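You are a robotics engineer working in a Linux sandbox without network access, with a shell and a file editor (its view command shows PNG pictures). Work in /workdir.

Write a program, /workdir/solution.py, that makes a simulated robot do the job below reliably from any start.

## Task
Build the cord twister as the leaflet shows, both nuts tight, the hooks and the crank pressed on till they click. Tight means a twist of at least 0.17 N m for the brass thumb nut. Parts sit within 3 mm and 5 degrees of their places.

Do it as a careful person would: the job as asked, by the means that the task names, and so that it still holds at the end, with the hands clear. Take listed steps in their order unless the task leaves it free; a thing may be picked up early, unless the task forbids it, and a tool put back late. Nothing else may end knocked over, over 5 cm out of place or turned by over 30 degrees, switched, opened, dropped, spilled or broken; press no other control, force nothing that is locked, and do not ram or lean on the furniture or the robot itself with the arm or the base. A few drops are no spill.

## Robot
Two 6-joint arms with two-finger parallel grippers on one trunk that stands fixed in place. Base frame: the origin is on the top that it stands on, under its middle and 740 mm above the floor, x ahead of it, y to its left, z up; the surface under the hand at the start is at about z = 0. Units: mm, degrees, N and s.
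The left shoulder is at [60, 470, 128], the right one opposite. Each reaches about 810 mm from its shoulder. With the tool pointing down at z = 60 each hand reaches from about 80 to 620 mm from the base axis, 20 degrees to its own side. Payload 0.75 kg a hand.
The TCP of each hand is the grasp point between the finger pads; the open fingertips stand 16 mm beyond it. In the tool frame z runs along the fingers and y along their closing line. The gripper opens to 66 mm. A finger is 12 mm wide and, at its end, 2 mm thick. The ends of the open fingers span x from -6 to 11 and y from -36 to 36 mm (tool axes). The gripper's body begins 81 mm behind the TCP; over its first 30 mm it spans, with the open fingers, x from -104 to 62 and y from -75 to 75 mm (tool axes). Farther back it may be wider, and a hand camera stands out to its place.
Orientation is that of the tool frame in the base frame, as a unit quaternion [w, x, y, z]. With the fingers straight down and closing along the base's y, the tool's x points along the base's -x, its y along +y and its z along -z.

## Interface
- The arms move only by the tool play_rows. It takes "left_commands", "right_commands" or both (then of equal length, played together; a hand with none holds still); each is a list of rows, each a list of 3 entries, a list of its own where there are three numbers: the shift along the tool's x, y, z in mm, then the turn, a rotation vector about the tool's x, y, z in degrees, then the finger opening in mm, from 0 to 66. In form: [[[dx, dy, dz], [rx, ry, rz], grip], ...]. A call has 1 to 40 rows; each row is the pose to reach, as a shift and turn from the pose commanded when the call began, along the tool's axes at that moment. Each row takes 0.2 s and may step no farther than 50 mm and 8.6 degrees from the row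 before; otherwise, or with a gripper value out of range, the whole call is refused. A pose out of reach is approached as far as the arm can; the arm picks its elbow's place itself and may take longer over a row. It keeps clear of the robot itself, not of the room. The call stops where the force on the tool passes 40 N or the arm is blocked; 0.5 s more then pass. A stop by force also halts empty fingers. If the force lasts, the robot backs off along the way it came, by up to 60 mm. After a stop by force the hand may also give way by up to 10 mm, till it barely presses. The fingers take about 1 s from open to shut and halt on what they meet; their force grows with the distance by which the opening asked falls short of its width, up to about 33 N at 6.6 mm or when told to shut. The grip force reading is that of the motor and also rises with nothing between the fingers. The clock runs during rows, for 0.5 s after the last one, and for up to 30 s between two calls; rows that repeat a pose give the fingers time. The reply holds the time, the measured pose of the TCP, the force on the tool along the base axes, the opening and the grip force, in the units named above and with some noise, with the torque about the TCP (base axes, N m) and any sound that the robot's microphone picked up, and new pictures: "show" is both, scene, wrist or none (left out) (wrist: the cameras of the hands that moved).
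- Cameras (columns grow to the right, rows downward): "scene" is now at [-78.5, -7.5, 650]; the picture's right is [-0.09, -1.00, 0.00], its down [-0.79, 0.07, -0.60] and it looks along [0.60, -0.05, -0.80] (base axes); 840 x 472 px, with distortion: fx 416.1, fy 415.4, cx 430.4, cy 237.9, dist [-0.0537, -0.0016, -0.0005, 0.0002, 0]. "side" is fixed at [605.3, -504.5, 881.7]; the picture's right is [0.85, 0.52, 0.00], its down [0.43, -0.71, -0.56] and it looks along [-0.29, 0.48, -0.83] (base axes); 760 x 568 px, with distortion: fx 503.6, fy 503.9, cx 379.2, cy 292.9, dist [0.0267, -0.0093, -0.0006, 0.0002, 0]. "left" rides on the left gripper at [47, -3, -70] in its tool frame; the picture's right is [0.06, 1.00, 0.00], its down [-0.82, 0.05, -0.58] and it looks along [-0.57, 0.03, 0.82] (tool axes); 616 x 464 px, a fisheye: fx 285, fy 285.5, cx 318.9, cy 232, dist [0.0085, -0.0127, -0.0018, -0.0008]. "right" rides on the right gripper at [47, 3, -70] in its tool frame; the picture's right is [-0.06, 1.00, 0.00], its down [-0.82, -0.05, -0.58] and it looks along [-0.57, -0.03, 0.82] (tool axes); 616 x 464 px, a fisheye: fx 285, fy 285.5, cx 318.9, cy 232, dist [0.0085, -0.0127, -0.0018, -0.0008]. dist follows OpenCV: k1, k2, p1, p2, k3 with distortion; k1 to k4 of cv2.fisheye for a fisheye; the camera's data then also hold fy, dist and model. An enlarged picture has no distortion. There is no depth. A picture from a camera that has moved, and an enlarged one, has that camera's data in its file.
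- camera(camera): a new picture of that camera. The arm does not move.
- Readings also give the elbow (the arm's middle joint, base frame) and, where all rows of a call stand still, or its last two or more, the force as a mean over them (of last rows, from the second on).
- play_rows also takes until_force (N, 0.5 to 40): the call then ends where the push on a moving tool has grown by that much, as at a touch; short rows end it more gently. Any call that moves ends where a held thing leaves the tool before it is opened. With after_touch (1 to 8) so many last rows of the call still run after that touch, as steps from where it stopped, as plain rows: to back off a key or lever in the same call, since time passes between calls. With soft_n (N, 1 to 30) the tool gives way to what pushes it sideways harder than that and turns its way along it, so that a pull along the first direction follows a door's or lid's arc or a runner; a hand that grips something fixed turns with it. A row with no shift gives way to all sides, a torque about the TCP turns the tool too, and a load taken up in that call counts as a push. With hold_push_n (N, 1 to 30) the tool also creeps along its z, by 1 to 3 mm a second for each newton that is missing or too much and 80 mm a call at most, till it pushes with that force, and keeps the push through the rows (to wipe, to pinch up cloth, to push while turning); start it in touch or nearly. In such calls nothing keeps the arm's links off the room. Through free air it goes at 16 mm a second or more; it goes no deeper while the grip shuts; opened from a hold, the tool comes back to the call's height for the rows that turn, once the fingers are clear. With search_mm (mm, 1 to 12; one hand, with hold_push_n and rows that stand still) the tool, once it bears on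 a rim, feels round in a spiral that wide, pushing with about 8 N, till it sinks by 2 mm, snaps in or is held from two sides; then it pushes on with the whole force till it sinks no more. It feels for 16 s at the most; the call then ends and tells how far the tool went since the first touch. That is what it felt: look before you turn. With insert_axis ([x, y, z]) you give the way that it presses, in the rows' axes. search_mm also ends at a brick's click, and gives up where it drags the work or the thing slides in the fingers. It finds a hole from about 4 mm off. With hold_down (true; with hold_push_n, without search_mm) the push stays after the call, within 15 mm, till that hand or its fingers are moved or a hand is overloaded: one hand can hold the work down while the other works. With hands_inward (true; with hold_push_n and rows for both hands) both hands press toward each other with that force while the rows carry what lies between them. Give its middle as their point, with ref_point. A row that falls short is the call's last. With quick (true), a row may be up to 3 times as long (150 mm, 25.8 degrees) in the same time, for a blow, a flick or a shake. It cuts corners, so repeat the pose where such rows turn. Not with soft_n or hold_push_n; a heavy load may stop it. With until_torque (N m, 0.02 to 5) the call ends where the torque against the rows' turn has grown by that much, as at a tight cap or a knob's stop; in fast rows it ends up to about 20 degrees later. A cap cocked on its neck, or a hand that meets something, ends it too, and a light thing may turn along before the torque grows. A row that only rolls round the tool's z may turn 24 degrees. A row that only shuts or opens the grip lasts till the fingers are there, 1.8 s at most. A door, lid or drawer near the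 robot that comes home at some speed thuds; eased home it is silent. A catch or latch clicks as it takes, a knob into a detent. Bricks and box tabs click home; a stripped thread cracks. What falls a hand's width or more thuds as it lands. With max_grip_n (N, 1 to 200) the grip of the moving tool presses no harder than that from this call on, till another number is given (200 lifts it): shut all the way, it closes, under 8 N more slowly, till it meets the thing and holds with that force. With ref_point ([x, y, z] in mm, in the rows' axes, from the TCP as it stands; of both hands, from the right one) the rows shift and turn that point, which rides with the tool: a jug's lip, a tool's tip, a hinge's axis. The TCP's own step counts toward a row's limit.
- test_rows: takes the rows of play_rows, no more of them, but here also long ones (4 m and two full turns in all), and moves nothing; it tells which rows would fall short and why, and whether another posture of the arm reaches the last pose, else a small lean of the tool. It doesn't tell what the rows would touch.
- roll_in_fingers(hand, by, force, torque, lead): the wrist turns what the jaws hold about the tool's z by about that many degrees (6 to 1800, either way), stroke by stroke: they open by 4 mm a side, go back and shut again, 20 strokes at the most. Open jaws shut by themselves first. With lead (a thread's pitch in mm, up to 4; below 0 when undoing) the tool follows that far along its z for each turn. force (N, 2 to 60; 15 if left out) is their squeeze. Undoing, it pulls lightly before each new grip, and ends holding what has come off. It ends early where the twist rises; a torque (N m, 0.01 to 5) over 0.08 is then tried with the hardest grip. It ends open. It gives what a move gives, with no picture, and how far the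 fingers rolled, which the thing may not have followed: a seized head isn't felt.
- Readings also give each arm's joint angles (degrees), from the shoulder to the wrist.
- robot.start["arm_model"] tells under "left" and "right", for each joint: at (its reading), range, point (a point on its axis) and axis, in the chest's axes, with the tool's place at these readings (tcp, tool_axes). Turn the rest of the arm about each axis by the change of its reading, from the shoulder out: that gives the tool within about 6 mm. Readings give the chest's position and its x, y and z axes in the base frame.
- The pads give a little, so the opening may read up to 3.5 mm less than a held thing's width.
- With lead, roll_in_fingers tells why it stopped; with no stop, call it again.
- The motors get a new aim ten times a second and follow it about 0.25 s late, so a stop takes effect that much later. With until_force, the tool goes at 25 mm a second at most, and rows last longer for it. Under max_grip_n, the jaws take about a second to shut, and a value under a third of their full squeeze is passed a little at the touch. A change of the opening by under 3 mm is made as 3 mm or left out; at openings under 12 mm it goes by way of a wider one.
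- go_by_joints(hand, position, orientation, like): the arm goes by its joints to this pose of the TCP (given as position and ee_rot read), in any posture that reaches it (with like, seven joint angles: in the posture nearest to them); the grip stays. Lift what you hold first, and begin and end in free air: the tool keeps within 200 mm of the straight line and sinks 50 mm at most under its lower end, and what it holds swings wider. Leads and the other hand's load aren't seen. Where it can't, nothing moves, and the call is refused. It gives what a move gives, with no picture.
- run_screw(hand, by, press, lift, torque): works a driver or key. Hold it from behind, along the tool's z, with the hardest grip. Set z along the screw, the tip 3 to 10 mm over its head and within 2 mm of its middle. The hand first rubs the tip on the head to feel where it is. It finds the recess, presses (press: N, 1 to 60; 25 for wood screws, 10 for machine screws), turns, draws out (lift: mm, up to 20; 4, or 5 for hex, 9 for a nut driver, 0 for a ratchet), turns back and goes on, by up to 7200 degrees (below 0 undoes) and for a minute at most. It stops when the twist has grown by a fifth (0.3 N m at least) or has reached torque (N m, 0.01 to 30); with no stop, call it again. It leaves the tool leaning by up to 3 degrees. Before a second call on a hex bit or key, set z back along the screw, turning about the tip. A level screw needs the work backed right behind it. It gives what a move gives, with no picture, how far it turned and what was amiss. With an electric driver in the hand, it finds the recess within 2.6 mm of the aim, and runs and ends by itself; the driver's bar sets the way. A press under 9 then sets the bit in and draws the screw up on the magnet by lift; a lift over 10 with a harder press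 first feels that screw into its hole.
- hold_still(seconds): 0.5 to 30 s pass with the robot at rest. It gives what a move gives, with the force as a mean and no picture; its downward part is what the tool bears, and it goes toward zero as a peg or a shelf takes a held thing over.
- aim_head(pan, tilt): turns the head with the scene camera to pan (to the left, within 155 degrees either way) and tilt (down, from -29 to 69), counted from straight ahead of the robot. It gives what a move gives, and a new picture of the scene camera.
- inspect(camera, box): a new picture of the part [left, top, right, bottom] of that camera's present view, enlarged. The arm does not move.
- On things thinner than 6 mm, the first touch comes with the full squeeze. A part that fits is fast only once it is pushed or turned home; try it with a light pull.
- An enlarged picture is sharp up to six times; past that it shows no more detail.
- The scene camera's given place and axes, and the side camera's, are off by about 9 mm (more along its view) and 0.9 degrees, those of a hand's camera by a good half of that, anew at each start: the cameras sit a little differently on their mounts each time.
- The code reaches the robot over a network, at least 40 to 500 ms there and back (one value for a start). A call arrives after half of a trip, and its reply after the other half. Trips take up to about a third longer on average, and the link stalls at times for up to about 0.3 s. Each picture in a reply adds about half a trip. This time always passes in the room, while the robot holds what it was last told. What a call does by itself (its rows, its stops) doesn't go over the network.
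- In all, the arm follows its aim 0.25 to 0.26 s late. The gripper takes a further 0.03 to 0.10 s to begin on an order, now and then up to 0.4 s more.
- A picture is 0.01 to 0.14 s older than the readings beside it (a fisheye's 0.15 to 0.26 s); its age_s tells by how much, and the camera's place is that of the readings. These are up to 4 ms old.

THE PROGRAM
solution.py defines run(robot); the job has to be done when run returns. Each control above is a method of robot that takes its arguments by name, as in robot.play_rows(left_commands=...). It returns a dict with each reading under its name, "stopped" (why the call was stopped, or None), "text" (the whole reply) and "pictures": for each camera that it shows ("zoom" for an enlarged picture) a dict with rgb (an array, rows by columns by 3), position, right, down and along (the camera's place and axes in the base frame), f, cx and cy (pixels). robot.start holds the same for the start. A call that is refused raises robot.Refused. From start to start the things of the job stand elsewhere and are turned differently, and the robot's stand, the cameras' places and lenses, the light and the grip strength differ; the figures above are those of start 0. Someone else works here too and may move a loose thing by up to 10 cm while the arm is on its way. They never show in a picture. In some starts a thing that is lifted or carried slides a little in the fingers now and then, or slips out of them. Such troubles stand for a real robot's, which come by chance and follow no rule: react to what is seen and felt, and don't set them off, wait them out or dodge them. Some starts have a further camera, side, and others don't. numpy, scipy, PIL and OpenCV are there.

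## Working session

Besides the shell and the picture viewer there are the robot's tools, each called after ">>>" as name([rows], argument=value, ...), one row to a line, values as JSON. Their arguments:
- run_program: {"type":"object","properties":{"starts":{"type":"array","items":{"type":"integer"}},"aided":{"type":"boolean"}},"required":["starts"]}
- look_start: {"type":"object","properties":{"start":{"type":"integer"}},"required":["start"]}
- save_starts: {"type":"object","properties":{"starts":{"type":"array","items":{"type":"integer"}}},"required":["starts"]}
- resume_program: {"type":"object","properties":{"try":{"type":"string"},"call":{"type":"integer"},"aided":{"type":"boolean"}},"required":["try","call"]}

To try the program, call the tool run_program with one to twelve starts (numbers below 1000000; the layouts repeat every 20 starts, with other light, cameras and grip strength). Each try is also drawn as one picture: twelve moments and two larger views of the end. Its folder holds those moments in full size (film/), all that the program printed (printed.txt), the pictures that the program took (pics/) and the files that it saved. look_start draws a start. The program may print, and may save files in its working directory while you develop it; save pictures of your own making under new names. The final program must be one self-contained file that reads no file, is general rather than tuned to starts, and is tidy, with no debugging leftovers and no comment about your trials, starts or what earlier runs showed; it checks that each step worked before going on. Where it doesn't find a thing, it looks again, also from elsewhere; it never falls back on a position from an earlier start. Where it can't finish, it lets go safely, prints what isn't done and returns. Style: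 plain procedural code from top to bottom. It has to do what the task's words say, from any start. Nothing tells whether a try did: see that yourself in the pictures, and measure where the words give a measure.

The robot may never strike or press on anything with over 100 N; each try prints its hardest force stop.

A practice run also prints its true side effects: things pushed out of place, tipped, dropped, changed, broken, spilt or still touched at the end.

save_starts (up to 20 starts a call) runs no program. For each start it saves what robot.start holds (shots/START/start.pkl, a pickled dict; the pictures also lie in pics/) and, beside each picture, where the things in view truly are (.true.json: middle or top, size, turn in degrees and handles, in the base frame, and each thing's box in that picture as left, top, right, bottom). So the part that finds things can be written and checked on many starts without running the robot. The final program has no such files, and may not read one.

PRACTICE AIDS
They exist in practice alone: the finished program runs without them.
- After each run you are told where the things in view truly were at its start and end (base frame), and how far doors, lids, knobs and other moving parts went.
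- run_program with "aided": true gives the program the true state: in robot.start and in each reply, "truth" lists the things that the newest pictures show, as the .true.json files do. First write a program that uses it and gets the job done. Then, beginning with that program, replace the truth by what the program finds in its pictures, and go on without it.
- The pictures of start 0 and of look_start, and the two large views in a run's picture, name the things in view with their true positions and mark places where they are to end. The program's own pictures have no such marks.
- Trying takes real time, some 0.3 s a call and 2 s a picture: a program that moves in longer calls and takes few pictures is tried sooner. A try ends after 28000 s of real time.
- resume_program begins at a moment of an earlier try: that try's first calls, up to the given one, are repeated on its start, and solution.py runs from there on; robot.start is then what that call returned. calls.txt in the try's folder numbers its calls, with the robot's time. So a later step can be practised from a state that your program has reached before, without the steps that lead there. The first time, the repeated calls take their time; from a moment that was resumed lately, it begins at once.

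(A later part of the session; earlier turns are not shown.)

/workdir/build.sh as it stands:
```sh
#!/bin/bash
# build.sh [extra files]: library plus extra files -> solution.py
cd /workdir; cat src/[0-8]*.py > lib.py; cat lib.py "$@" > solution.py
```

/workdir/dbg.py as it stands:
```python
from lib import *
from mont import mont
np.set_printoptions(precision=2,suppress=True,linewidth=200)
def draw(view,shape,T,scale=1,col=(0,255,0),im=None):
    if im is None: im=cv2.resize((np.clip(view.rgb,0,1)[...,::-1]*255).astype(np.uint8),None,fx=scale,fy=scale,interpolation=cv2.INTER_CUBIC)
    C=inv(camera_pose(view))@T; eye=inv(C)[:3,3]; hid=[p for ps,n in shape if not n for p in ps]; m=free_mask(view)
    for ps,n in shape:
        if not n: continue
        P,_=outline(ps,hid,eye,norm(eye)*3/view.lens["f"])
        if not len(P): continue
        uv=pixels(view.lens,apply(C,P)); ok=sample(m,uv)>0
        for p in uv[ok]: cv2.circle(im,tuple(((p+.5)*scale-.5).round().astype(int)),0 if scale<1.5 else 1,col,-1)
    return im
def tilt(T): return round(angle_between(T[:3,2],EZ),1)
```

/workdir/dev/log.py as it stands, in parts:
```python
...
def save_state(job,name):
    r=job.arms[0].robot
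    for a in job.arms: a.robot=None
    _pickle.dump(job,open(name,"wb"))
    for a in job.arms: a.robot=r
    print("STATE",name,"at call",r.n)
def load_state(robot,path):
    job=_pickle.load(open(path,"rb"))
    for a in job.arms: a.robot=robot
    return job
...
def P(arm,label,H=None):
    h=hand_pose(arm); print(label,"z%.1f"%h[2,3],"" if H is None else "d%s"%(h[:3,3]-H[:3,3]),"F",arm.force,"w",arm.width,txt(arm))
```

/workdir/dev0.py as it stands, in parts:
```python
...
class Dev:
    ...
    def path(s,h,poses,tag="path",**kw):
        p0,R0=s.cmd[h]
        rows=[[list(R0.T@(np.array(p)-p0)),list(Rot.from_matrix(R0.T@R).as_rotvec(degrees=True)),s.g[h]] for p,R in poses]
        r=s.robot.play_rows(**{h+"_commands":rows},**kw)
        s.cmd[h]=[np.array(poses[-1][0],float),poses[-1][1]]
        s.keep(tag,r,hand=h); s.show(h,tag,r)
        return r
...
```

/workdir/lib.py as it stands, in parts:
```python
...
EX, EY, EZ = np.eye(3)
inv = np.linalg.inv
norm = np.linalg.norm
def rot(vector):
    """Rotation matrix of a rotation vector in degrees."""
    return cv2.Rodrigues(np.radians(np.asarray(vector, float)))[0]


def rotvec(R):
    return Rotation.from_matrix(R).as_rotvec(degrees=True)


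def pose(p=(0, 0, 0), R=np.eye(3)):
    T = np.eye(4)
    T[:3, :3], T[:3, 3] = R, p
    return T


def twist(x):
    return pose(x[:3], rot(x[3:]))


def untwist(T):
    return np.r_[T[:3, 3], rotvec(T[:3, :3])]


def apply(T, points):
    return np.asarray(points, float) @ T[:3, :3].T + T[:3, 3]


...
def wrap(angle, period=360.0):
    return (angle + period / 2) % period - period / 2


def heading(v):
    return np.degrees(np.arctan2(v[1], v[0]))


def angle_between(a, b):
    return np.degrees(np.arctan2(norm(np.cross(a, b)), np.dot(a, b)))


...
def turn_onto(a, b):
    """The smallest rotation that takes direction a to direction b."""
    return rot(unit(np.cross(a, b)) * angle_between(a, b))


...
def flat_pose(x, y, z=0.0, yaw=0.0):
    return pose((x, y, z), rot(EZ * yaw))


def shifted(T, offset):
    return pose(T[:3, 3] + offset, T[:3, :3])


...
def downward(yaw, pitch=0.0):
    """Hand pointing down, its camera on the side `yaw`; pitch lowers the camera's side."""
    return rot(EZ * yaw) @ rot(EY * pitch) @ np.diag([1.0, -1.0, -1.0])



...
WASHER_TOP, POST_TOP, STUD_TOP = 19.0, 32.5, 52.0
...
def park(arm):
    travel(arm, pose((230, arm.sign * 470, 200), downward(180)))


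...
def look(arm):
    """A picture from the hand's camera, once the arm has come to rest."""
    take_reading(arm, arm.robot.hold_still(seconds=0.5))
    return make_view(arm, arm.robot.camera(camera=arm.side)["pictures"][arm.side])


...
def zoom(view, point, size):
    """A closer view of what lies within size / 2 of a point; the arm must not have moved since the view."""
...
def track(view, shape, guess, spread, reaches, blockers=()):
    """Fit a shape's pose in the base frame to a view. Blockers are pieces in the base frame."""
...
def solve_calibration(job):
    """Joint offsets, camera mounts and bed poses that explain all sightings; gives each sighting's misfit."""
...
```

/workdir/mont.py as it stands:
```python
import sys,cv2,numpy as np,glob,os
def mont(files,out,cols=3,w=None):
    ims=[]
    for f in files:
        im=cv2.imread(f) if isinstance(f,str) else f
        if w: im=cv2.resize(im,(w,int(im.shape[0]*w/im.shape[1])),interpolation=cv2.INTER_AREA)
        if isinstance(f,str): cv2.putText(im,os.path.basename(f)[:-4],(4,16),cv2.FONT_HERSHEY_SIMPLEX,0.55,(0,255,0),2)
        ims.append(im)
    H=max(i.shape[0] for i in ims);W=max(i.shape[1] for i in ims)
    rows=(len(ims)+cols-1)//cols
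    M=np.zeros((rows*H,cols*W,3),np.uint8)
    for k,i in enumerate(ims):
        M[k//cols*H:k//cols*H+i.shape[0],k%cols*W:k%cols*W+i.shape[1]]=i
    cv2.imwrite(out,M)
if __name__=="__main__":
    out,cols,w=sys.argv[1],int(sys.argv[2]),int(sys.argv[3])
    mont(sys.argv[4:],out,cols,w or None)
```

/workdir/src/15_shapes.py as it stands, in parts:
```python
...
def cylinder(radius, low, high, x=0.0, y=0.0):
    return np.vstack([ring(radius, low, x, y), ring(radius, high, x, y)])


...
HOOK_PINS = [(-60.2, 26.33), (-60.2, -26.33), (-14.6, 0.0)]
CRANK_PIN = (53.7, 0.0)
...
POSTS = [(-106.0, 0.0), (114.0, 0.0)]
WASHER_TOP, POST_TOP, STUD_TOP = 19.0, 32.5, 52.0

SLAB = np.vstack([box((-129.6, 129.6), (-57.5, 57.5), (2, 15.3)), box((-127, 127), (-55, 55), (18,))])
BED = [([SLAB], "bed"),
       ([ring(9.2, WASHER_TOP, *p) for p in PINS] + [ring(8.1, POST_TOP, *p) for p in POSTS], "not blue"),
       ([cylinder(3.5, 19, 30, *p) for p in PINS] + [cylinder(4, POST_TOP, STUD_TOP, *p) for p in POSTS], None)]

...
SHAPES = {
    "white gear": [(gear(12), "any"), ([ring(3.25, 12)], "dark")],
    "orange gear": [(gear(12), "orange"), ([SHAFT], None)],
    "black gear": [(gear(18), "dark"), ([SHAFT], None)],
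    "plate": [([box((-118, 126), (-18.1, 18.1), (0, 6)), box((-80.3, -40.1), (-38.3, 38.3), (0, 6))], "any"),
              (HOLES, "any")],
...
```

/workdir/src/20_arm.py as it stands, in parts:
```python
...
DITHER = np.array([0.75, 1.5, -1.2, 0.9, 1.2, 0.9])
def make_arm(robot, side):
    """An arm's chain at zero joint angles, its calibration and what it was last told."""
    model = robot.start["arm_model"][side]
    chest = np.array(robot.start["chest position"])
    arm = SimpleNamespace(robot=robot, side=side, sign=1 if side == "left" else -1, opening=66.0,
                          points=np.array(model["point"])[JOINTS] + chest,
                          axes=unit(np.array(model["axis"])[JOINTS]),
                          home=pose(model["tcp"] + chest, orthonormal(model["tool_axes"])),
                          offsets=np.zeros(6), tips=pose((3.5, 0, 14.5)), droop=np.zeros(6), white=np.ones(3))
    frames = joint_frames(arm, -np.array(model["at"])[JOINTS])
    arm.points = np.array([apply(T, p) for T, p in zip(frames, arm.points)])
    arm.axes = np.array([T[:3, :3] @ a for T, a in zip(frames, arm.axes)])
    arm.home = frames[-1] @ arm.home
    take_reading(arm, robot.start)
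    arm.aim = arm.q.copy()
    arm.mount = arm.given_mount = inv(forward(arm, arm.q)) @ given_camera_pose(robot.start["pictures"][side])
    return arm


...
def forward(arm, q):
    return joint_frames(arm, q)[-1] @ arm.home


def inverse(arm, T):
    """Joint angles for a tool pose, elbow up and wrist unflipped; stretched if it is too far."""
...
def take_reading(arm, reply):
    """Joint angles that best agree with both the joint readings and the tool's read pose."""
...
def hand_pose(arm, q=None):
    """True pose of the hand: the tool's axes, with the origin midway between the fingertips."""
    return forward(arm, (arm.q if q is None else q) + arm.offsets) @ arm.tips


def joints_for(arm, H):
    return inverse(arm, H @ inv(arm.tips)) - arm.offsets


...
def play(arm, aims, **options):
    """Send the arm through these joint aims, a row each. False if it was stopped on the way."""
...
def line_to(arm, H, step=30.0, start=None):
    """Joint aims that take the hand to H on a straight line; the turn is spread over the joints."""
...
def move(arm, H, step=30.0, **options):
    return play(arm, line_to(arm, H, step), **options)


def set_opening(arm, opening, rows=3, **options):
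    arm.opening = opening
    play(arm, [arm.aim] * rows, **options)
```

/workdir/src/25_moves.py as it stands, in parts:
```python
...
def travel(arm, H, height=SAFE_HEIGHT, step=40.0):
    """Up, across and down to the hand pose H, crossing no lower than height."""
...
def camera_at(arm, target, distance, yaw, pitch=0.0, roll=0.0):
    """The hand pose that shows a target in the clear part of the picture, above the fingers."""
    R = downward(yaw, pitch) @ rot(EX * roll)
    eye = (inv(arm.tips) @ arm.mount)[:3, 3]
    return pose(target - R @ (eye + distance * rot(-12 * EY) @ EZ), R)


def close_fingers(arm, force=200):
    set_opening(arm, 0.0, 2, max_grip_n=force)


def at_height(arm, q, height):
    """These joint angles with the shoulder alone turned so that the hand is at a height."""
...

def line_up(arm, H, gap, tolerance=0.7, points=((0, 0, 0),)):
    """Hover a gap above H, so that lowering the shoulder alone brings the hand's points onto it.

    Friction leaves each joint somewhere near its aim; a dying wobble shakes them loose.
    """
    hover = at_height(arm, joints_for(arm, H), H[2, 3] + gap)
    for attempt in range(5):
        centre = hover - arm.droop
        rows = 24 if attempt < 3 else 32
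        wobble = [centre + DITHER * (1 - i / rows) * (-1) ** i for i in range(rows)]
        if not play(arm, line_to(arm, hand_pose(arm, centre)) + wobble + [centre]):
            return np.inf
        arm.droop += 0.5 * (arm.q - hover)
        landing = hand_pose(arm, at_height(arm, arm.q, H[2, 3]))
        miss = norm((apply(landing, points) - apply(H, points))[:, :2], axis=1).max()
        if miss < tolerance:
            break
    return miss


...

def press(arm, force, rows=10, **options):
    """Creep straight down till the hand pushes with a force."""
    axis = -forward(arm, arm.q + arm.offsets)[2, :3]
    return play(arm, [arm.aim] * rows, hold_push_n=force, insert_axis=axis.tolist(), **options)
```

View /workdir/tmp/a.png

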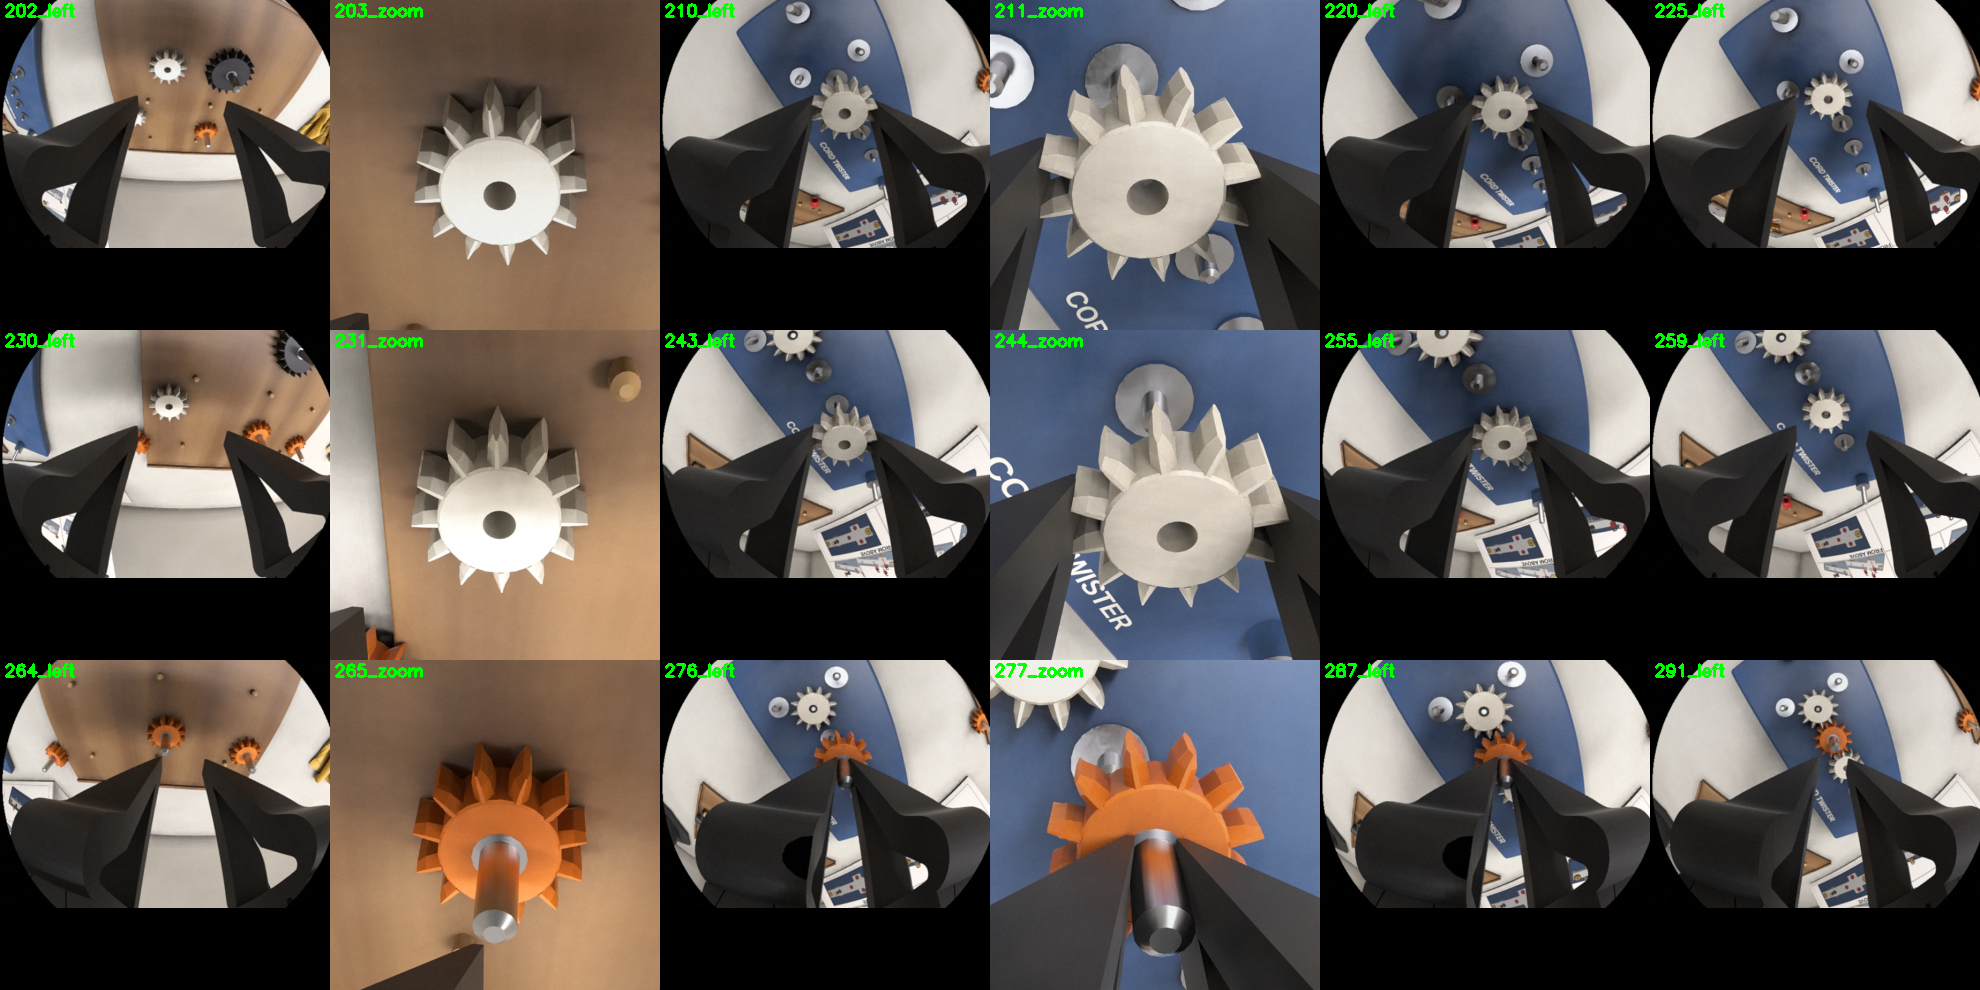

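```bash
cd /workdir && cat > tmp/a.py <<'EOF'
import sys,pickle; sys.path.insert(0,'.')
from dbg import *
L=pickle.load(open("runs/012_start0/log.pkl","rb")); job=pickle.load(open("runs/011_start0/s1.pkl","rb")); arm=job.arms[0]
aim=arm.aim
for n,k,r in L[1:]:
    if n=="play_rows" and "left_commands" in k:
        rows=k["left_commands"]; T=forward(arm,aim)@twist(np.r_[rows[-1][0],rows[-1][1]]); aim=inverse(arm,T); take_reading(arm,r)
        if len(rows)>24 and rows[-1]!=rows[-2] and norm(np.array(rows[-3][0])-rows[-1][0])<2 and norm(np.array(rows[-20][0])-rows[-1][0])<30: print(len(rows),aim,arm.q-aim)
        if "hold_push_n" in k: aim=arm.q.copy(); print(r["text"][:900] if 0 else "")
print([l for l in r["text"].split("\n")][:3])
print([r["text"][:300] for n,k,r in L if "hold_push_n" in k][1])
EOF
python3 tmp/a.py
```

```text
33 [ 43.18   8.72 115.69   0.12  54.24  34.86] [ 0.02  0.08 -0.11 -0.01  0.26  0.23]
26 [62.21 38.83 64.64 -0.56 77.14  6.66] [ 0.07  0.44 -0.58 -0.21  0.44 -0.17]
26 [62.17 38.62 64.91 -0.45 76.99  6.79] [ 0.12  0.85  0.01 -0.32  0.25 -0.09]
26 [62.14 38.32 64.74 -0.34 77.    6.82] [-0.05  1.01 -0.36 -0.24  0.37 -0.11]
34 [62.2  38.08 64.85 -0.33 76.95  6.85] [ 0.01  0.7  -0.16 -0.26  0.36 -0.25]

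31 [ 43.09  16.88 103.37  -6.86  50.04  35.78] [-0.07  0.71  0.44  0.06 -0.46  0.22]
26 [ 43.14  16.9  103.04  -7.01  50.44  35.59] [ 0.02  0.7   0.65  0.31 -0.75  0.02]
26 [ 43.12  16.92 102.77  -7.22  50.79  35.6 ] [ 0.02  0.97  0.6   0.11 -0.48 -0.01]
34 [ 43.11  16.79 102.66  -7.22  50.82  35.62] [-0.01  0.73  0.33  0.18 -0.5  -0.14]
34 [ 43.12  16.85 102.74  -7.25  50.85  35.69] [ 0.    0.97  0.38  0.1  -0.95  0.43]
29 [57.69 40.69 60.23  1.14 68.11  1.53] [-0.03  1.2   0.61  0.06 -0.36 -0.14]
26 [57.71 40.52 60.11  1.17 67.94  1.7 ] [ 0.02  1.38  0.21  0.01 -0.53  0.09]
26 [57.69 40.35 60.26  1.21 67.94  1.66] [-0.06  1.35  0.15  0.   -0.44 -0.07]
34 [57.72 40.28 60.36  1.24 67.9   1.73] [-0.11  1.11  0.02 -0.03 -0.39 -0.04]
34 [57.76 40.37 60.48  1.27 67.85  1.74] [ 0.07  1.02  0.14  0.06 -0.15  0.36]

30 [ 27.15  13.9  101.88   0.14  61.45  26.5 ] [-0.33  0.88  0.65  0.27 -1.07 -0.46]
26 [ 27.34  14.01 101.63  -0.01  61.83  26.83] [-0.42  0.86  0.88  0.53 -1.22 -0.44]
26 [ 27.47  14.08 101.39  -0.21  62.1   26.99] [-0.24  1.    0.69  0.38 -1.09 -0.31]
26 [60.23 46.77 45.39  0.19 90.94  4.95] [-0.24  0.61  0.78 -0.21 -1.16 -0.23]
26 [60.21 46.93 45.36  0.47 91.    4.91] [-0.39  1.23  0.91 -0.29 -0.91 -0.15]
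26 [60.28 46.7  45.28  0.65 90.91  4.85] [-0.34  1.14  1.3  -0.22 -1.1  -0.34]
34 [60.29 46.63 45.04  0.71 90.95  4.92] [-0.23  1.18  1.29 -0.27 -1.05 -0.12]
34 [60.24 46.58 44.93  0.77 90.95  4.84] [-0.27  0.71  0.94 -0.18 -0.85 -0.07]

['taken']
time_s: 403.2
left_position: [359.2, -15.5, 42.3]
left_ee_rot: [0.063, 0.466, 0.881, -0.05]
left_ft_force: [-1.0, 0.4, 6.2]
left_mean force: [-2.55, 2.56, 8.11]
left_ft_torque: [0.23, 0.07, 0.01]
left_grip_width: 32.2
left_grasp_force: 33.1
left_joint angles: [57.9, 42.6, 0.0, 60.8, 1.4, 67.6, 1.7]
```

```bash
cd /workdir && cat > dev/t5.py <<'EOF'
def wob(arm,centre,amp,rows):
    play(arm,[centre+amp*(1-i/rows)*(-1)**i for i in range(rows)]+[centre])
def main(robot):
    rng=np.random.default_rng(1); out=[]
    arms=[make_arm(robot,s) for s in ("left","right")]
    for a in arms: park(a)
    for arm in arms:
      for p in ((300,arm.sign*250,110),(330,arm.sign*10,110)):
        for amp,rows in ((0.7,8),(1.2,8),(1.2,16),(2.0,12)):
            H=pose(p+rng.uniform(-15,15,3),downward(180-arm.sign*40)); move(arm,H)
            wob(arm,arm.aim,DITHER,20); e0=arm.q-arm.aim
            for k in range(5):
                step=np.zeros(6); step[3:]=rng.uniform(-.4,.4,3); q0=arm.q.copy()
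                wob(arm,arm.aim+step,np.array([0,0,0,.8,1,.8])*amp,rows)
                out.append((arm.side,p[0],amp,rows,k,arm.q-arm.aim,arm.q-q0))
      park(arm)
    _pickle.dump(out,open("o.pkl","wb"))
EOF
./build.sh dev/log.py dev/t5.py
```

```text
(no output)
```

>>> run_program(starts=[0,25])

```text
start 0: the program ran to its end; ended at 369 s after 120 calls; force stops 0; side effects: none; picture: runs/013_start0/film.png
truly, at the start (base frame, mm): cord twister bed middle [339.0, -14.0, 26.0], turned -25.0 degrees; plain white gear middle [384.0, 183.0, 12.0], turned -176.0 degrees; plain white gear middle [309.0, 225.0, 12.0], turned 8.0 degrees; orange hook gear middle [427.0, 367.0, 23.0], turned -110.0 degrees; orange hook gear middle [442.0, 144.0, 20.0], turned -16.0 degrees; orange hook gear middle [413.0, 285.0, 23.0], turned -134.0 degrees; large black gear middle [304.0, 360.0, 23.0], turned 26.0 degrees; cover plate middle [333.0, -371.0, 17.0], turned -5.0 degrees; brass thumb nut middle [410.0, -314.0, 13.0], turned 80.0 degrees; brass thumb nut middle [330.0, -268.0, 13.0], turned -156.0 degrees; red hook middle [306.0, -214.0, 14.0], turned -167.0 degrees; red hook middle [415.0, -196.0, 14.0], turned 34.0 degrees; red hook middle [381.0, -264.0, 14.0], turned 108.0 degrees; black crank middle [229.0, -248.0, 14.0], turned 91.0 degrees; parts board middle [339.0, -302.0, 10.0], turned -95.0 degrees; leaflet middle [617.0, -117.0, 133.0], turned -87.0 degrees
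truly, at the end (base frame, mm): cord twister bed middle [339.0, -14.0, 26.0], turned -25.0 degrees; plain white gear middle [384.0, 183.0, 12.0], turned -176.0 degrees; plain white gear middle [309.0, 225.0, 12.0], turned 8.0 degrees; orange hook gear middle [427.0, 367.0, 23.0], turned -110.0 degrees; orange hook gear middle [442.0, 144.0, 20.0], turned -16.0 degrees; orange hook gear middle [413.0, 285.0, 23.0], turned -134.0 degrees; large black gear middle [304.0, 360.0, 23.0], turned 26.0 degrees; cover plate middle [333.0, -371.0, 17.0], turned -5.0 degrees; brass thumb nut middle [410.0, -314.0, 13.0], turned 80.0 degrees; brass thumb nut middle [330.0, -268.0, 13.0], turned -156.0 degrees; red hook middle [306.0, -214.0, 14.0], turned -167.0 degrees; red hook middle [415.0, -196.0, 14.0], turned 34.0 degrees; red hook middle [381.0, -264.0, 14.0], turned 108.0 degrees; black crank middle [229.0, -248.0, 14.0], turned 91.0 degrees; yellow t-shirt middle [362.0, 591.0, 32.0], its own corners (two of the hem, then the upper outer ends) [[441.0, 596.0, 1.0], [369.0, 587.0, 1.0], [312.0, 689.0, 1.0], [417.0, 514.0, 1.0]], the middle of its top edge [278.0, 614.0, 5.0], 20% lying open; parts board middle [339.0, -302.0, 10.0], turned -95.0 degrees

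start 25: the program ran to its end; ended at 384 s after 120 calls; force stops 0; side effects: none; picture: runs/013_start25/film.png
truly, at the start (base frame, mm): cord twister bed middle [328.0, -32.0, 26.0], turned 42.0 degrees; plain white gear middle [428.0, 287.0, 12.0], turned -32.0 degrees; plain white gear middle [354.0, 148.0, 10.0], turned -59.0 degrees; orange hook gear middle [467.0, 405.0, 21.0], turned -124.0 degrees; orange hook gear middle [420.0, 192.0, 23.0], turned 116.0 degrees; orange hook gear middle [311.0, 272.0, 23.0], turned -89.0 degrees; large black gear middle [380.0, 387.0, 23.0], turned -75.0 degrees; cover plate middle [344.0, -399.0, 17.0], turned -5.0 degrees; brass thumb nut middle [519.0, -311.0, 7.0], turned -156.0 degrees; brass thumb nut middle [342.0, -291.0, 13.0], turned 170.0 degrees; red hook middle [386.0, -301.0, 14.0], turned 114.0 degrees; red hook middle [310.0, -218.0, 14.0], turned 6.0 degrees; red hook middle [435.0, -317.0, 14.0], turned 101.0 degrees; black crank middle [242.0, -305.0, 14.0], turned -3.0 degrees; parts board middle [365.0, 275.0, 7.0], turned -90.0 degrees; parts board middle [351.0, -330.0, 10.0], turned -95.0 degrees
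truly, at the end (base frame, mm): cord twister bed middle [328.0, -32.0, 26.0], turned 42.0 degrees; plain white gear middle [428.0, 287.0, 12.0], turned -32.0 degrees; plain white gear middle [354.0, 148.0, 10.0], turned -59.0 degrees; orange hook gear middle [467.0, 405.0, 21.0], turned -124.0 degrees; orange hook gear middle [420.0, 192.0, 23.0], turned 116.0 degrees; orange hook gear middle [311.0, 272.0, 23.0], turned -89.0 degrees; large black gear middle [380.0, 387.0, 23.0], turned -75.0 degrees; cover plate middle [344.0, -399.0, 17.0], turned -5.0 degrees; brass thumb nut middle [519.0, -311.0, 7.0], turned -156.0 degrees; brass thumb nut middle [342.0, -291.0, 13.0], turned 170.0 degrees; red hook middle [386.0, -301.0, 14.0], turned 114.0 degrees; red hook middle [310.0, -218.0, 14.0], turned 6.0 degrees; red hook middle [435.0, -317.0, 14.0], turned 101.0 degrees; black crank middle [242.0, -305.0, 14.0], turned -3.0 degrees; yellow t-shirt middle [362.0, 591.0, 32.0], its own corners (two of the hem, then the upper outer ends) [[441.0, 596.0, 1.0], [369.0, 587.0, 1.0], [312.0, 689.0, 1.0], [417.0, 514.0, 1.0]], the middle of its top edge [278.0, 614.0, 5.0], 20% lying open; parts board middle [351.0, -330.0, 10.0], turned -95.0 degrees
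```

```bash
cd /workdir && cat > tmp/a.py <<'EOF'
import sys,pickle,glob; sys.path.insert(0,'.')
from dbg import *
for f in sorted(glob.glob("runs/013*/o.pkl")):
    O=pickle.load(open(f,"rb"))
    for side in ("left","right"):
        for key in ((0.7,8),(1.2,8),(1.2,16),(2.0,12)):
            E=np.array([o[5] for o in O if o[0]==side and o[2:4]==key]).reshape(2,5,6); D=np.array([o[6] for o in O if o[0]==side and o[2:4]==key])
            print(f[5:16],side,key,"mean",E.mean(1)[:,3:].ravel(),"sd",np.sqrt(E.var(1,ddof=1).mean(0))[3:],"big joints moved",abs(D[:,:3]).max(0))
EOF
python3 tmp/a.py
```

```text
013_start0/ left (0.7, 8) mean [ 0.07  0.06 -0.03 -0.16  0.29 -0.02] sd [0.05 0.27 0.09] big joints moved [0.24 0.05 1.04]
013_start0/ left (1.2, 8) mean [-0.1   0.01  0.02 -0.19  0.37 -0.06] sd [0.04 0.19 0.12] big joints moved [0.18 0.03 1.21]
013_start0/ left (1.2, 16) mean [ 0.08 -0.19 -0.23 -0.17  0.39 -0.03] sd [0.05 0.33 0.12] big joints moved [0.28 0.09 1.22]
013_start0/ left (2.0, 12) mean [-0.06 -0.09 -0.02 -0.25  0.35 -0.05] sd [0.08 0.24 0.14] big joints moved [0.19 0.03 0.67]
013_start0/ right (0.7, 8) mean [ 0.2  -0.15 -0.12 -0.23 -0.02  0.12] sd [0.07 0.18 0.13] big joints moved [0.28 0.06 0.95]
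013_start0/ right (1.2, 8) mean [ 0.16 -0.28 -0.14 -0.15  0.24  0.03] sd [0.07 0.3  0.08] big joints moved [0.07 0.03 0.99]
013_start0/ right (1.2, 16) mean [ 0.29 -0.21 -0.13 -0.19  0.34  0.07] sd [0.04 0.16 0.09] big joints moved [0.15 0.03 0.42]
013_start0/ right (2.0, 12) mean [ 0.29 -0.3  -0.29 -0.18  0.34  0.09] sd [0.08 0.15 0.16] big joints moved [0.12 0.05 0.49]
013_start25 left (0.7, 8) mean [ 0.21 -0.11 -0.11 -0.18  0.56  0.05] sd [0.08 0.08 0.09] big joints moved [0.12 0.05 0.13]
013_start25 left (1.2, 8) mean [ 0.15 -0.13 -0.12 -0.27  0.51  0.04] sd [0.06 0.14 0.06] big joints moved [0.07 0.04 0.39]
013_start25 left (1.2, 16) mean [ 0.15 -0.06 -0.03 -0.24  0.55  0.05] sd [0.1  0.17 0.09] big joints moved [0.11 0.03 0.41]
013_start25 left (2.0, 12) mean [ 0.08 -0.08 -0.01 -0.18  0.39 -0.02] sd [0.08 0.17 0.05] big joints moved [0.06 0.02 0.38]
013_start25 right (0.7, 8) mean [ 0.13  0.05  0.01 -0.21  0.38  0.05] sd [0.06 0.15 0.12] big joints moved [0.05 0.06 0.21]
013_start25 right (1.2, 8) mean [ 0.09 -0.09  0.01 -0.19  0.77  0.05] sd [0.06 0.18 0.06] big joints moved [0.06 0.05 0.7 ]
013_start25 right (1.2, 16) mean [ 0.16  0.04 -0.06 -0.2   0.46  0.02] sd [0.07 0.12 0.08] big joints moved [0.06 0.04 0.38]
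013_start25 right (2.0, 12) mean [ 0.15 -0.09  0.   -0.12  0.29 -0.01] sd [0.09 0.15 0.1 ] big joints moved [0.14 0.05 0.1 ]
```

```bash
cd /workdir
python3 - <<'EOF'
p='src/25_moves.py'; s=open(p).read()
a=s.index("def line_up"); b=s.index("def press")
s=s[:a]+'''def wobble(arm, centre, size, rows):
    """Friction leaves each joint somewhere near its aim; a dying wobble shakes it loose."""
    swings = [centre + size * (1 - i / rows) * (-1) ** i for i in range(rows)]
    return play(arm, line_to(arm, hand_pose(arm, centre)) + swings + [centre])


def line_up(arm, H, gap, tolerance=0.7, points=((0, 0, 0),)):
    """Hover a gap above H, so that lowering the shoulder alone brings the hand's points onto it."""
    hover = at_height(arm, joints_for(arm, H), H[2, 3] + gap)

    def misses(q):
        landing = hand_pose(arm, at_height(arm, q, H[2, 3]))
        sideways = (apply(landing, points) - apply(H, points))[:, :2]
        return np.r_[sideways.ravel(), 0.4 * rotvec(landing[:3, :3] @ H[:3, :3].T)]

    trim = None
    for _ in range(14):
        if trim is None:
            if not wobble(arm, hover, DITHER, 20):
                return False
            arm.aim += 0.7 * (arm.q - arm.aim)
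        elif not wobble(arm, arm.aim + np.r_[0, 0, 0, 0.75 * trim], np.array([0, 0, 0, 0.7, 0.9, 0.7]), 8):
            return False
        miss = misses(arm.q)
        if norm(miss[:-3].reshape(-1, 2), axis=1).max() < tolerance and norm(miss[-3:]) < 0.6:
            break
        slopes = np.array([misses(arm.q + step) - miss for step in np.eye(6)[3:]]).T
        trim = np.linalg.lstsq(slopes, -miss, rcond=None)[0]
        if norm(miss + slopes @ trim) > 0.5 or hand_pose(arm)[2, 3] < H[2, 3] + gap - 6:
            trim = None
    return True


def lower(arm, height, slack=2.0):
    """Lower the hand to a height by the shoulder alone, then stop pushing. False if something is in the way."""
    shoulder, stuck = np.eye(6)[1], 0.5
    for _ in range(3):
        before = hand_pose(arm)[2, 3]
        if before < height + slack:
            break
        goal = arm.aim + at_height(arm, arm.q, height) - arm.q + stuck * shoulder
        if not play(arm, list(np.linspace(arm.aim, goal, int((before - height) / 3) + 2)[1:])):
            break
        stuck = 0.0
        if hand_pose(arm)[2, 3] > before - 0.5 and arm.aim[1] - arm.q[1] > 1.5:
            break
    play(arm, [arm.aim + shoulder * (arm.q - arm.aim - 0.2)])
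    return hand_pose(arm)[2, 3] < height + slack + 1.5


'''+s[b:]
open(p,'w').write(s)
p='src/20_arm.py'; s=open(p).read()
s=s.replace("droop=np.zeros(6), ",""); open(p,'w').write(s)
p='src/15_shapes.py'; s=open(p).read()
s=s.replace("19.0, 32.5, 52.0","18.0, 31.5, 52.0").replace("(2, 15.3)","(1, 14.3)").replace("(18,))","(17,))").replace("cylinder(3.5, 19, 30","cylinder(3.5, 18, 29")
open(p,'w').write(s)
EOF
cat >> dev/log.py <<'EOF'
def in_hand(arm,name,held,v=None,size=50,centre=(0,0,6),spread=(2,2,2,4,4,5)):
    v=v or look(arm); T=hand_pose(arm)@held
    f=track(zoom(v,apply(T,centre),size),SHAPES[name],T,spread,(8,5,3,2,1.2,1))
    new=inv(hand_pose(arm))@f.pose; print("held %.2f"%f.support,untwist(inv(held)@new),new[:3,3]); return new
def bed_now(job,v,blockers):
    b=track(v,BED,job.bed,(2,2,2,.3,.3,1),(4,3,2),blockers); print("bed %.2f"%b.support,b.count,untwist(inv(job.bed)@b.pose)); return b.pose
EOF
cat > dev/t6.py <<'EOF'
def main(robot):
    job=load_state(robot,"/workdir/runs/012_start0/s1.pkl")
    for s in job.sightings: s.fit.in_camera=s.fit.in_camera@pose((0,0,1))
    solve_calibration(job)
    arm=job.arms[0]; arm.aim=arm.q.copy()
    for name,p,pin in (("orange gear",(434,360,8),HOOK_PINS[0]),("orange gear",(449,138,3),HOOK_PINS[1]),("black gear",(317,280,8),CRANK_PIN)):
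        shape=SHAPES[name]; pitch=10 if name[0]=="b" else 0
        set_opening(arm,24)
        travel(arm,camera_at(arm,np.array(p),150,180,20),90); v=look(arm)
        f=max((track(v,shape,pose(p,rot(t)@rot(EZ*a)),(3,3,3,4,4,8),(6,4,3,2)) for a in (0,8,15,22) for t in ((0,0,0),(14,0,0),(-14,0,0),(0,14,0))),key=lambda f:f.support)
        f=track(zoom(v,apply(f.pose,[0,0,8]),60),shape,f.pose,(2,2,4,3,3,5),(3,2,1.2,1)); T=f.pose
        print(name,"%.2f"%f.support,T[:3,3],angle_between(T[:3,2],EZ))
        H=pose(apply(T,[0,0,14]),turn_onto(EZ,T[:3,2])@downward(180,pitch))
        n=robot.n; line_up(arm,H,32,1.2); P(arm,"hover %d"%(robot.n-n),H)
        print(lower(arm,H[2,3]),end=" "); P(arm,"low",H)
        close_fingers(arm); P(arm,"shut",H)
        held=inv(hand_pose(arm))@T
        G=job.bed@pose((*pin,WASHER_TOP)); H=pose(apply(G,[0,0,12]),downward(125,pitch))
        travel(arm,shifted(H,EZ*55),90); v=look(arm)
        bed=bed_now(job,v,[apply(hand_pose(arm)@held,cylinder(25,0,12))]); held=in_hand(arm,name,held,v,60)
        per=20 if name[0]=="b" else 30; T=hand_pose(arm)@held
        want=heading(bed[:,0])+(0 if name[0]=="b" else wrap(-176+25,30))
        goal=pose(apply(bed,[*pin,30]),rot(EZ*(heading(T[:,0])+wrap(want-heading(T[:,0]),per)))); H=goal@inv(held)
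        n=robot.n; line_up(arm,H,12); P(arm,"hover %d"%(robot.n-n),H)
        print(lower(arm,H[2,3]-4),end=" "); P(arm,"low",H)
        press(arm,6); P(arm,"press",H)
        set_opening(arm,arm.width+12); P(arm,"open",H)
        move(arm,shifted(hand_pose(arm),EZ*50)); look(arm)
    park(arm); save_state(job,"s1.pkl")
    arm=job.arms[1]; arm.aim=arm.q.copy(); set_opening(arm,54); name="plate"
    T=flat_pose(329.5,-373.8,14.4,-5.5)
    travel(arm,camera_at(arm,apply(T,[0,0,0]),190,90,0),90); v=look(arm)
    f=track(v,SHAPES[name],T,(3,3,3,1,1,2),(6,4,3,2)); T=f.pose; print(name,"%.2f"%f.support,untwist(T))
    H=T@pose((-3,0,-4),downward(180))
    line_up(arm,H,25,1.2); P(arm,"hover",H); lower(arm,H[2,3]); P(arm,"low",H); close_fingers(arm); P(arm,"shut",H)
    held=inv(hand_pose(arm))@T
    G=job.bed@pose((0,0,STUD_TOP)); travel(arm,shifted(G@inv(held),EZ*25),90); v=look(arm); P(arm,"carried")
    f=track(v,SHAPES[name],hand_pose(arm)@held,(3,3,3,3,3,3),(8,6,4,3,2)); new=inv(hand_pose(arm))@f.pose; print("held %.2f"%f.support,untwist(inv(held)@new),np.sqrt(np.diag(inv(f.information)))); held=new
    bed=bed_now(job,v,[apply(f.pose,p) for p in SHAPES[name][0][0]])
    H=bed@pose((0,0,STUD_TOP))@inv(held)
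    n=robot.n; line_up(arm,H,12,0.9,apply(held,[(*p,0) for p in POSTS])); P(arm,"hover %d"%(robot.n-n),H); look(arm)
    print(lower(arm,H[2,3]-4),end=" "); P(arm,"low",H)
    press(arm,8,15); P(arm,"press",H); look(arm)
    set_opening(arm,arm.width+10); P(arm,"open",H)
    move(arm,shifted(hand_pose(arm),EZ*70)); look(arm); save_state(job,"s2.pkl")
EOF
./build.sh dev/log.py dev/t6.py; tail -1 runs/012_start0/calls.txt
```

```text
246 491.3 s camera
```

>>> resume_program(try="012_start0", call=246, aided=true)

```text
start 0: the program ran to its end; ended at 727 s after 112 calls; force stops 0; side effects: none; picture: runs/014_start0/film.png
truly, at the start (base frame, mm): cord twister bed middle [339.0, -14.0, 26.0], turned -25.0 degrees; plain white gear middle [384.0, 183.0, 12.0], turned -176.0 degrees; plain white gear middle [309.0, 225.0, 12.0], turned 8.0 degrees; orange hook gear middle [427.0, 367.0, 23.0], turned -110.0 degrees; orange hook gear middle [442.0, 144.0, 20.0], turned -16.0 degrees; orange hook gear middle [413.0, 285.0, 23.0], turned -134.0 degrees; large black gear middle [304.0, 360.0, 23.0], turned 26.0 degrees; cover plate middle [333.0, -371.0, 17.0], turned -5.0 degrees; brass thumb nut middle [410.0, -314.0, 13.0], turned 80.0 degrees; brass thumb nut middle [330.0, -268.0, 13.0], turned -156.0 degrees; red hook middle [306.0, -214.0, 14.0], turned -167.0 degrees; red hook middle [415.0, -196.0, 14.0], turned 34.0 degrees; red hook middle [381.0, -264.0, 14.0], turned 108.0 degrees; black crank middle [229.0, -248.0, 14.0], turned 91.0 degrees; parts board middle [339.0, -302.0, 10.0], turned -95.0 degrees; leaflet middle [617.0, -117.0, 133.0], turned -87.0 degrees
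truly, at the end (base frame, mm): cord twister bed middle [339.0, -14.0, 26.0], turned -25.0 degrees; plain white gear middle [353.0, -21.0, 24.0], turned 145.0 degrees; plain white gear middle [298.0, 5.0, 24.0], turned -38.0 degrees; orange hook gear middle [296.0, 36.0, 35.0], turned -176.0 degrees; orange hook gear middle [273.0, -12.0, 35.0], turned -56.0 degrees; orange hook gear middle [326.0, -8.0, 35.0], turned -177.0 degrees; large black gear middle [387.0, -37.0, 35.0], turned -29.0 degrees; cover plate middle [344.0, -15.0, 34.0], turned -25.0 degrees; brass thumb nut middle [410.0, -314.0, 13.0], turned 80.0 degrees; brass thumb nut middle [330.0, -268.0, 13.0], turned -156.0 degrees; red hook middle [306.0, -214.0, 14.0], turned -167.0 degrees; red hook middle [415.0, -196.0, 14.0], turned 34.0 degrees; red hook middle [381.0, -264.0, 14.0], turned 108.0 degrees; black crank middle [229.0, -248.0, 14.0], turned 91.0 degrees; yellow t-shirt middle [362.0, 591.0, 32.0], its own corners (two of the hem, then the upper outer ends) [[441.0, 596.0, 1.0], [369.0, 587.0, 1.0], [312.0, 689.0, 1.0], [417.0, 514.0, 1.0]], the middle of its top edge [278.0, 614.0, 5.0], 20% lying open; leaflet middle [617.0, -117.0, 133.0], turned -87.0 degrees
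orange gear 0.80 [433.6 360.8   8.4] 8.030935406623927
hover 2 z52.5 d[ 7.1 -1.9 30.3] F [ 1.9 -1.8 -0.6] w 23.5 
True low z22.9 d[-0.1 -0.1  0.7] F [-2.   0.3 -1.2] w 23.5 
shut z22.9 d[0.  0.3 0.7] F [ 3.4 -1.6  0.1] w 6.4 
bed 0.83 194 [ 0.3 -0.   0.3  0.1  0.1  0. ]
held 0.96 [ 1.9  0.3 -0.1 -1.  -8.5  0.7] [-2.   0.5 14.8]
hover 3 z53.0 d[ 0.5 -0.6  7.6] F [-3.7  7.5 -2. ] w 6.4 
True low z41.4 d[-0.1  0.1 -3.9] F [-4.2  7.  -3.5] w 6.4 
press z34.3 d[  0.2  -0.4 -11.1] F [-0.4  0.7  8.1] w 6.7 
open z33.0 d[  0.   -0.4 -12.4] F [ 5.  -8.8  2. ] w 18.6 
orange gear 0.90 [448.6 141.5   5.8] 14.299957746014908
hover 2 z50.4 d[ 4.2 -4.4 31.1] F [ 6.4 -6.2  0.9] w 23.7 
True low z21.0 d[-0.1  0.9  1.7] F [-3.4  4.3 -3.2] w 23.7 
shut z21.0 d[-0.6  0.3  1.6] F [-1.3  3.1  0.1] w 6.7 
bed 0.78 176 [ 0.3  0.2  0.4 -0.  -0.   0. ]
held 0.88 [ 1.3  0.9  0.  -0.5 -4.6  0.5] [-1.8  0.5 15.5]
hover 2 z54.6 d[ 0.9 -0.7  8.7] F [ 3.  -7.5  0.1] w 6.4 
True low z39.8 d[-0.   0.1 -6.1] F [ 3.9 -9.9  1.2] w 6.4 
press z34.8 d[  0.2  -0.3 -11.1] F [ 0.1 -1.   8.1] w 6.4 
open z33.8 d[  0.2  -0.6 -12.1] F [ 4.9 -8.5  1.5] w 18.4 
black gear 0.82 [316.6 279.8   7.7] 0.9845892321900784
hover 2 z49.2 d[ 5.8 -6.1 27.5] F [-0.7  1.3  0.8] w 23.5 
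True low z21.3 d[ 0.4 -0.7 -0.4] F [ 0.  -0.4 -0.3] w 23.5 
shut z21.3 d[ 0.6 -0.6 -0.4] F [-1.3  2.1  1. ] w 6.4 
bed 0.78 181 [-0.  -0.2  0.6  0.1 -0.   0. ]
held 0.79 [ 0.1 -0.5  0.3 -0.   0.2 -0. ] [ 2.7  0.5 13. ]
hover 5 z51.5 d[ 0.7 -0.8  7.6] F [ 0.4  0.  -3.4] w 6.4 
True low z42.7 d[ 0.5 -0.6 -1.1] F [-0.5 -1.  -1.5] w 6.4 
press z42.4 d[ 1.4 -1.5 -1.4] F [ 5.4 -8.8  9.2] w 6.4 
open z42.4 d[ 1.7 -1.4 -1.4] F [0.9 0.3 0. ] w 18.4 
STATE s1.pkl at call 84
plate 0.87 [ 328.8 -374.5   14.4    0.5   -0.5   -5.1]
hover z37.9 d[ 9.3  2.5 27.5] F [-1.2 -0.6  0.4] w 54.1 
low z10.3 d[ 0.3 -1.3 -0. ] F [0.1 0.6 1.2] w 54.1 
shut z10.3 d[ 0.3 -1.2 -0. ] F [1.  0.5 0. ] w 35.2 
carried z74.3  F [2.2 2.6 2.3] w 35.2 
held 0.86 [-0.2 -1.   0.7 -0.6  0.1 -0. ] [0.  0.  0.1 0.3 0.  0. ]
bed 1.00 97 [ 0.2 -0.7  0.7  0.1 -0.  -0. ]
hover 3 z55.4 d[0.3 1.6 7.5] F [ 4.   5.9 -3. ] w 35.2 
True low z41.8 d[-0.1 -0.9 -6.1] F [-1.8 -3.1 -6.3] w 35.2 
press z28.1 d[  1.    0.6 -19.8] F [-4.5 -7.6 11.1] w 35.4 
open z28.1 d[  0.4  -0.2 -19.8] F [-5.9 -9.4 -1.8] w 45.3 
STATE s2.pkl at call 112
```

```bash
cd /workdir && cat > dev/t7.py <<'EOF'
def main(robot):
    job=load_state(robot,"/workdir/runs/014_start0/s2.pkl")
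    arm=job.arms[1]; name="nut"; shape=SHAPES[name]; p=np.array([331.5,-270.5,7])
    set_opening(arm,42)
    travel(arm,camera_at(arm,p,150,180,20),90); v=look(arm)
    f=track(v,shape,flat_pose(*p),(3,3,3,2,2,.1),(6,4,3,2)); f=track(zoom(v,apply(f.pose,[0,0,8]),50),shape,f.pose,(2,2,4,3,3,.1),(3,2,1.2,1)); T=f.pose
    print(name,"%.2f"%f.support,T[:3,3],angle_between(T[:3,2],EZ))
    H=pose(apply(T,[0,0,4]),downward(180))
    line_up(arm,H,25,.7); lower(arm,H[2,3]); P(arm,"low",H); close_fingers(arm); P(arm,"shut",H)
    held=inv(hand_pose(arm))@T
    G=job.bed@pose((*POSTS[0],STUD_TOP)); H=pose(apply(G,[0,0,4]),downward(240))
    travel(arm,shifted(H,EZ*30),90); v=look(arm)
    bed=bed_now(job,v,[apply(job.bed@pose((0,0,POST_TOP)),p) for p in SHAPES["plate"][0][0]]); held=in_hand(arm,name,held,v,40,spread=(2,2,2,3,3,.1))
    H=pose(apply(bed,[*POSTS[0],STUD_TOP])-H[:3,:3]@held[:3,3],H[:3,:3])
    line_up(arm,H,12,.5); P(arm,"hover",H); lower(arm,H[2,3]-2); P(arm,"low",H); press(arm,5); P(arm,"press",H); look(arm)
    save_state(job,"s1.pkl")
    for k in range(4):
        r=robot.roll_in_fingers(hand="right",by=1800,lead=1.0,torque=0.22,force=15); take_reading(arm,r); arm.aim=arm.q.copy(); arm.opening=arm.width
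        P(arm,"roll",H); print(r["stopped"],[k for k in r if "left" not in k and "right" not in k],r["right_ft_torque"],r["right_joint angles"],r["text"][-300:] if k==0 else ""); look(arm)
        if r["stopped"]: break
    move(arm,shifted(hand_pose(arm),EZ*50)); v=look(arm); zoom(v,apply(bed,[*POSTS[0],45]),50)
    save_state(job,"s2.pkl")
EOF
./build.sh dev/log.py dev/t7.py; tail -1 runs/014_start0/calls.txt
```

```text
358 726.9 s camera
```

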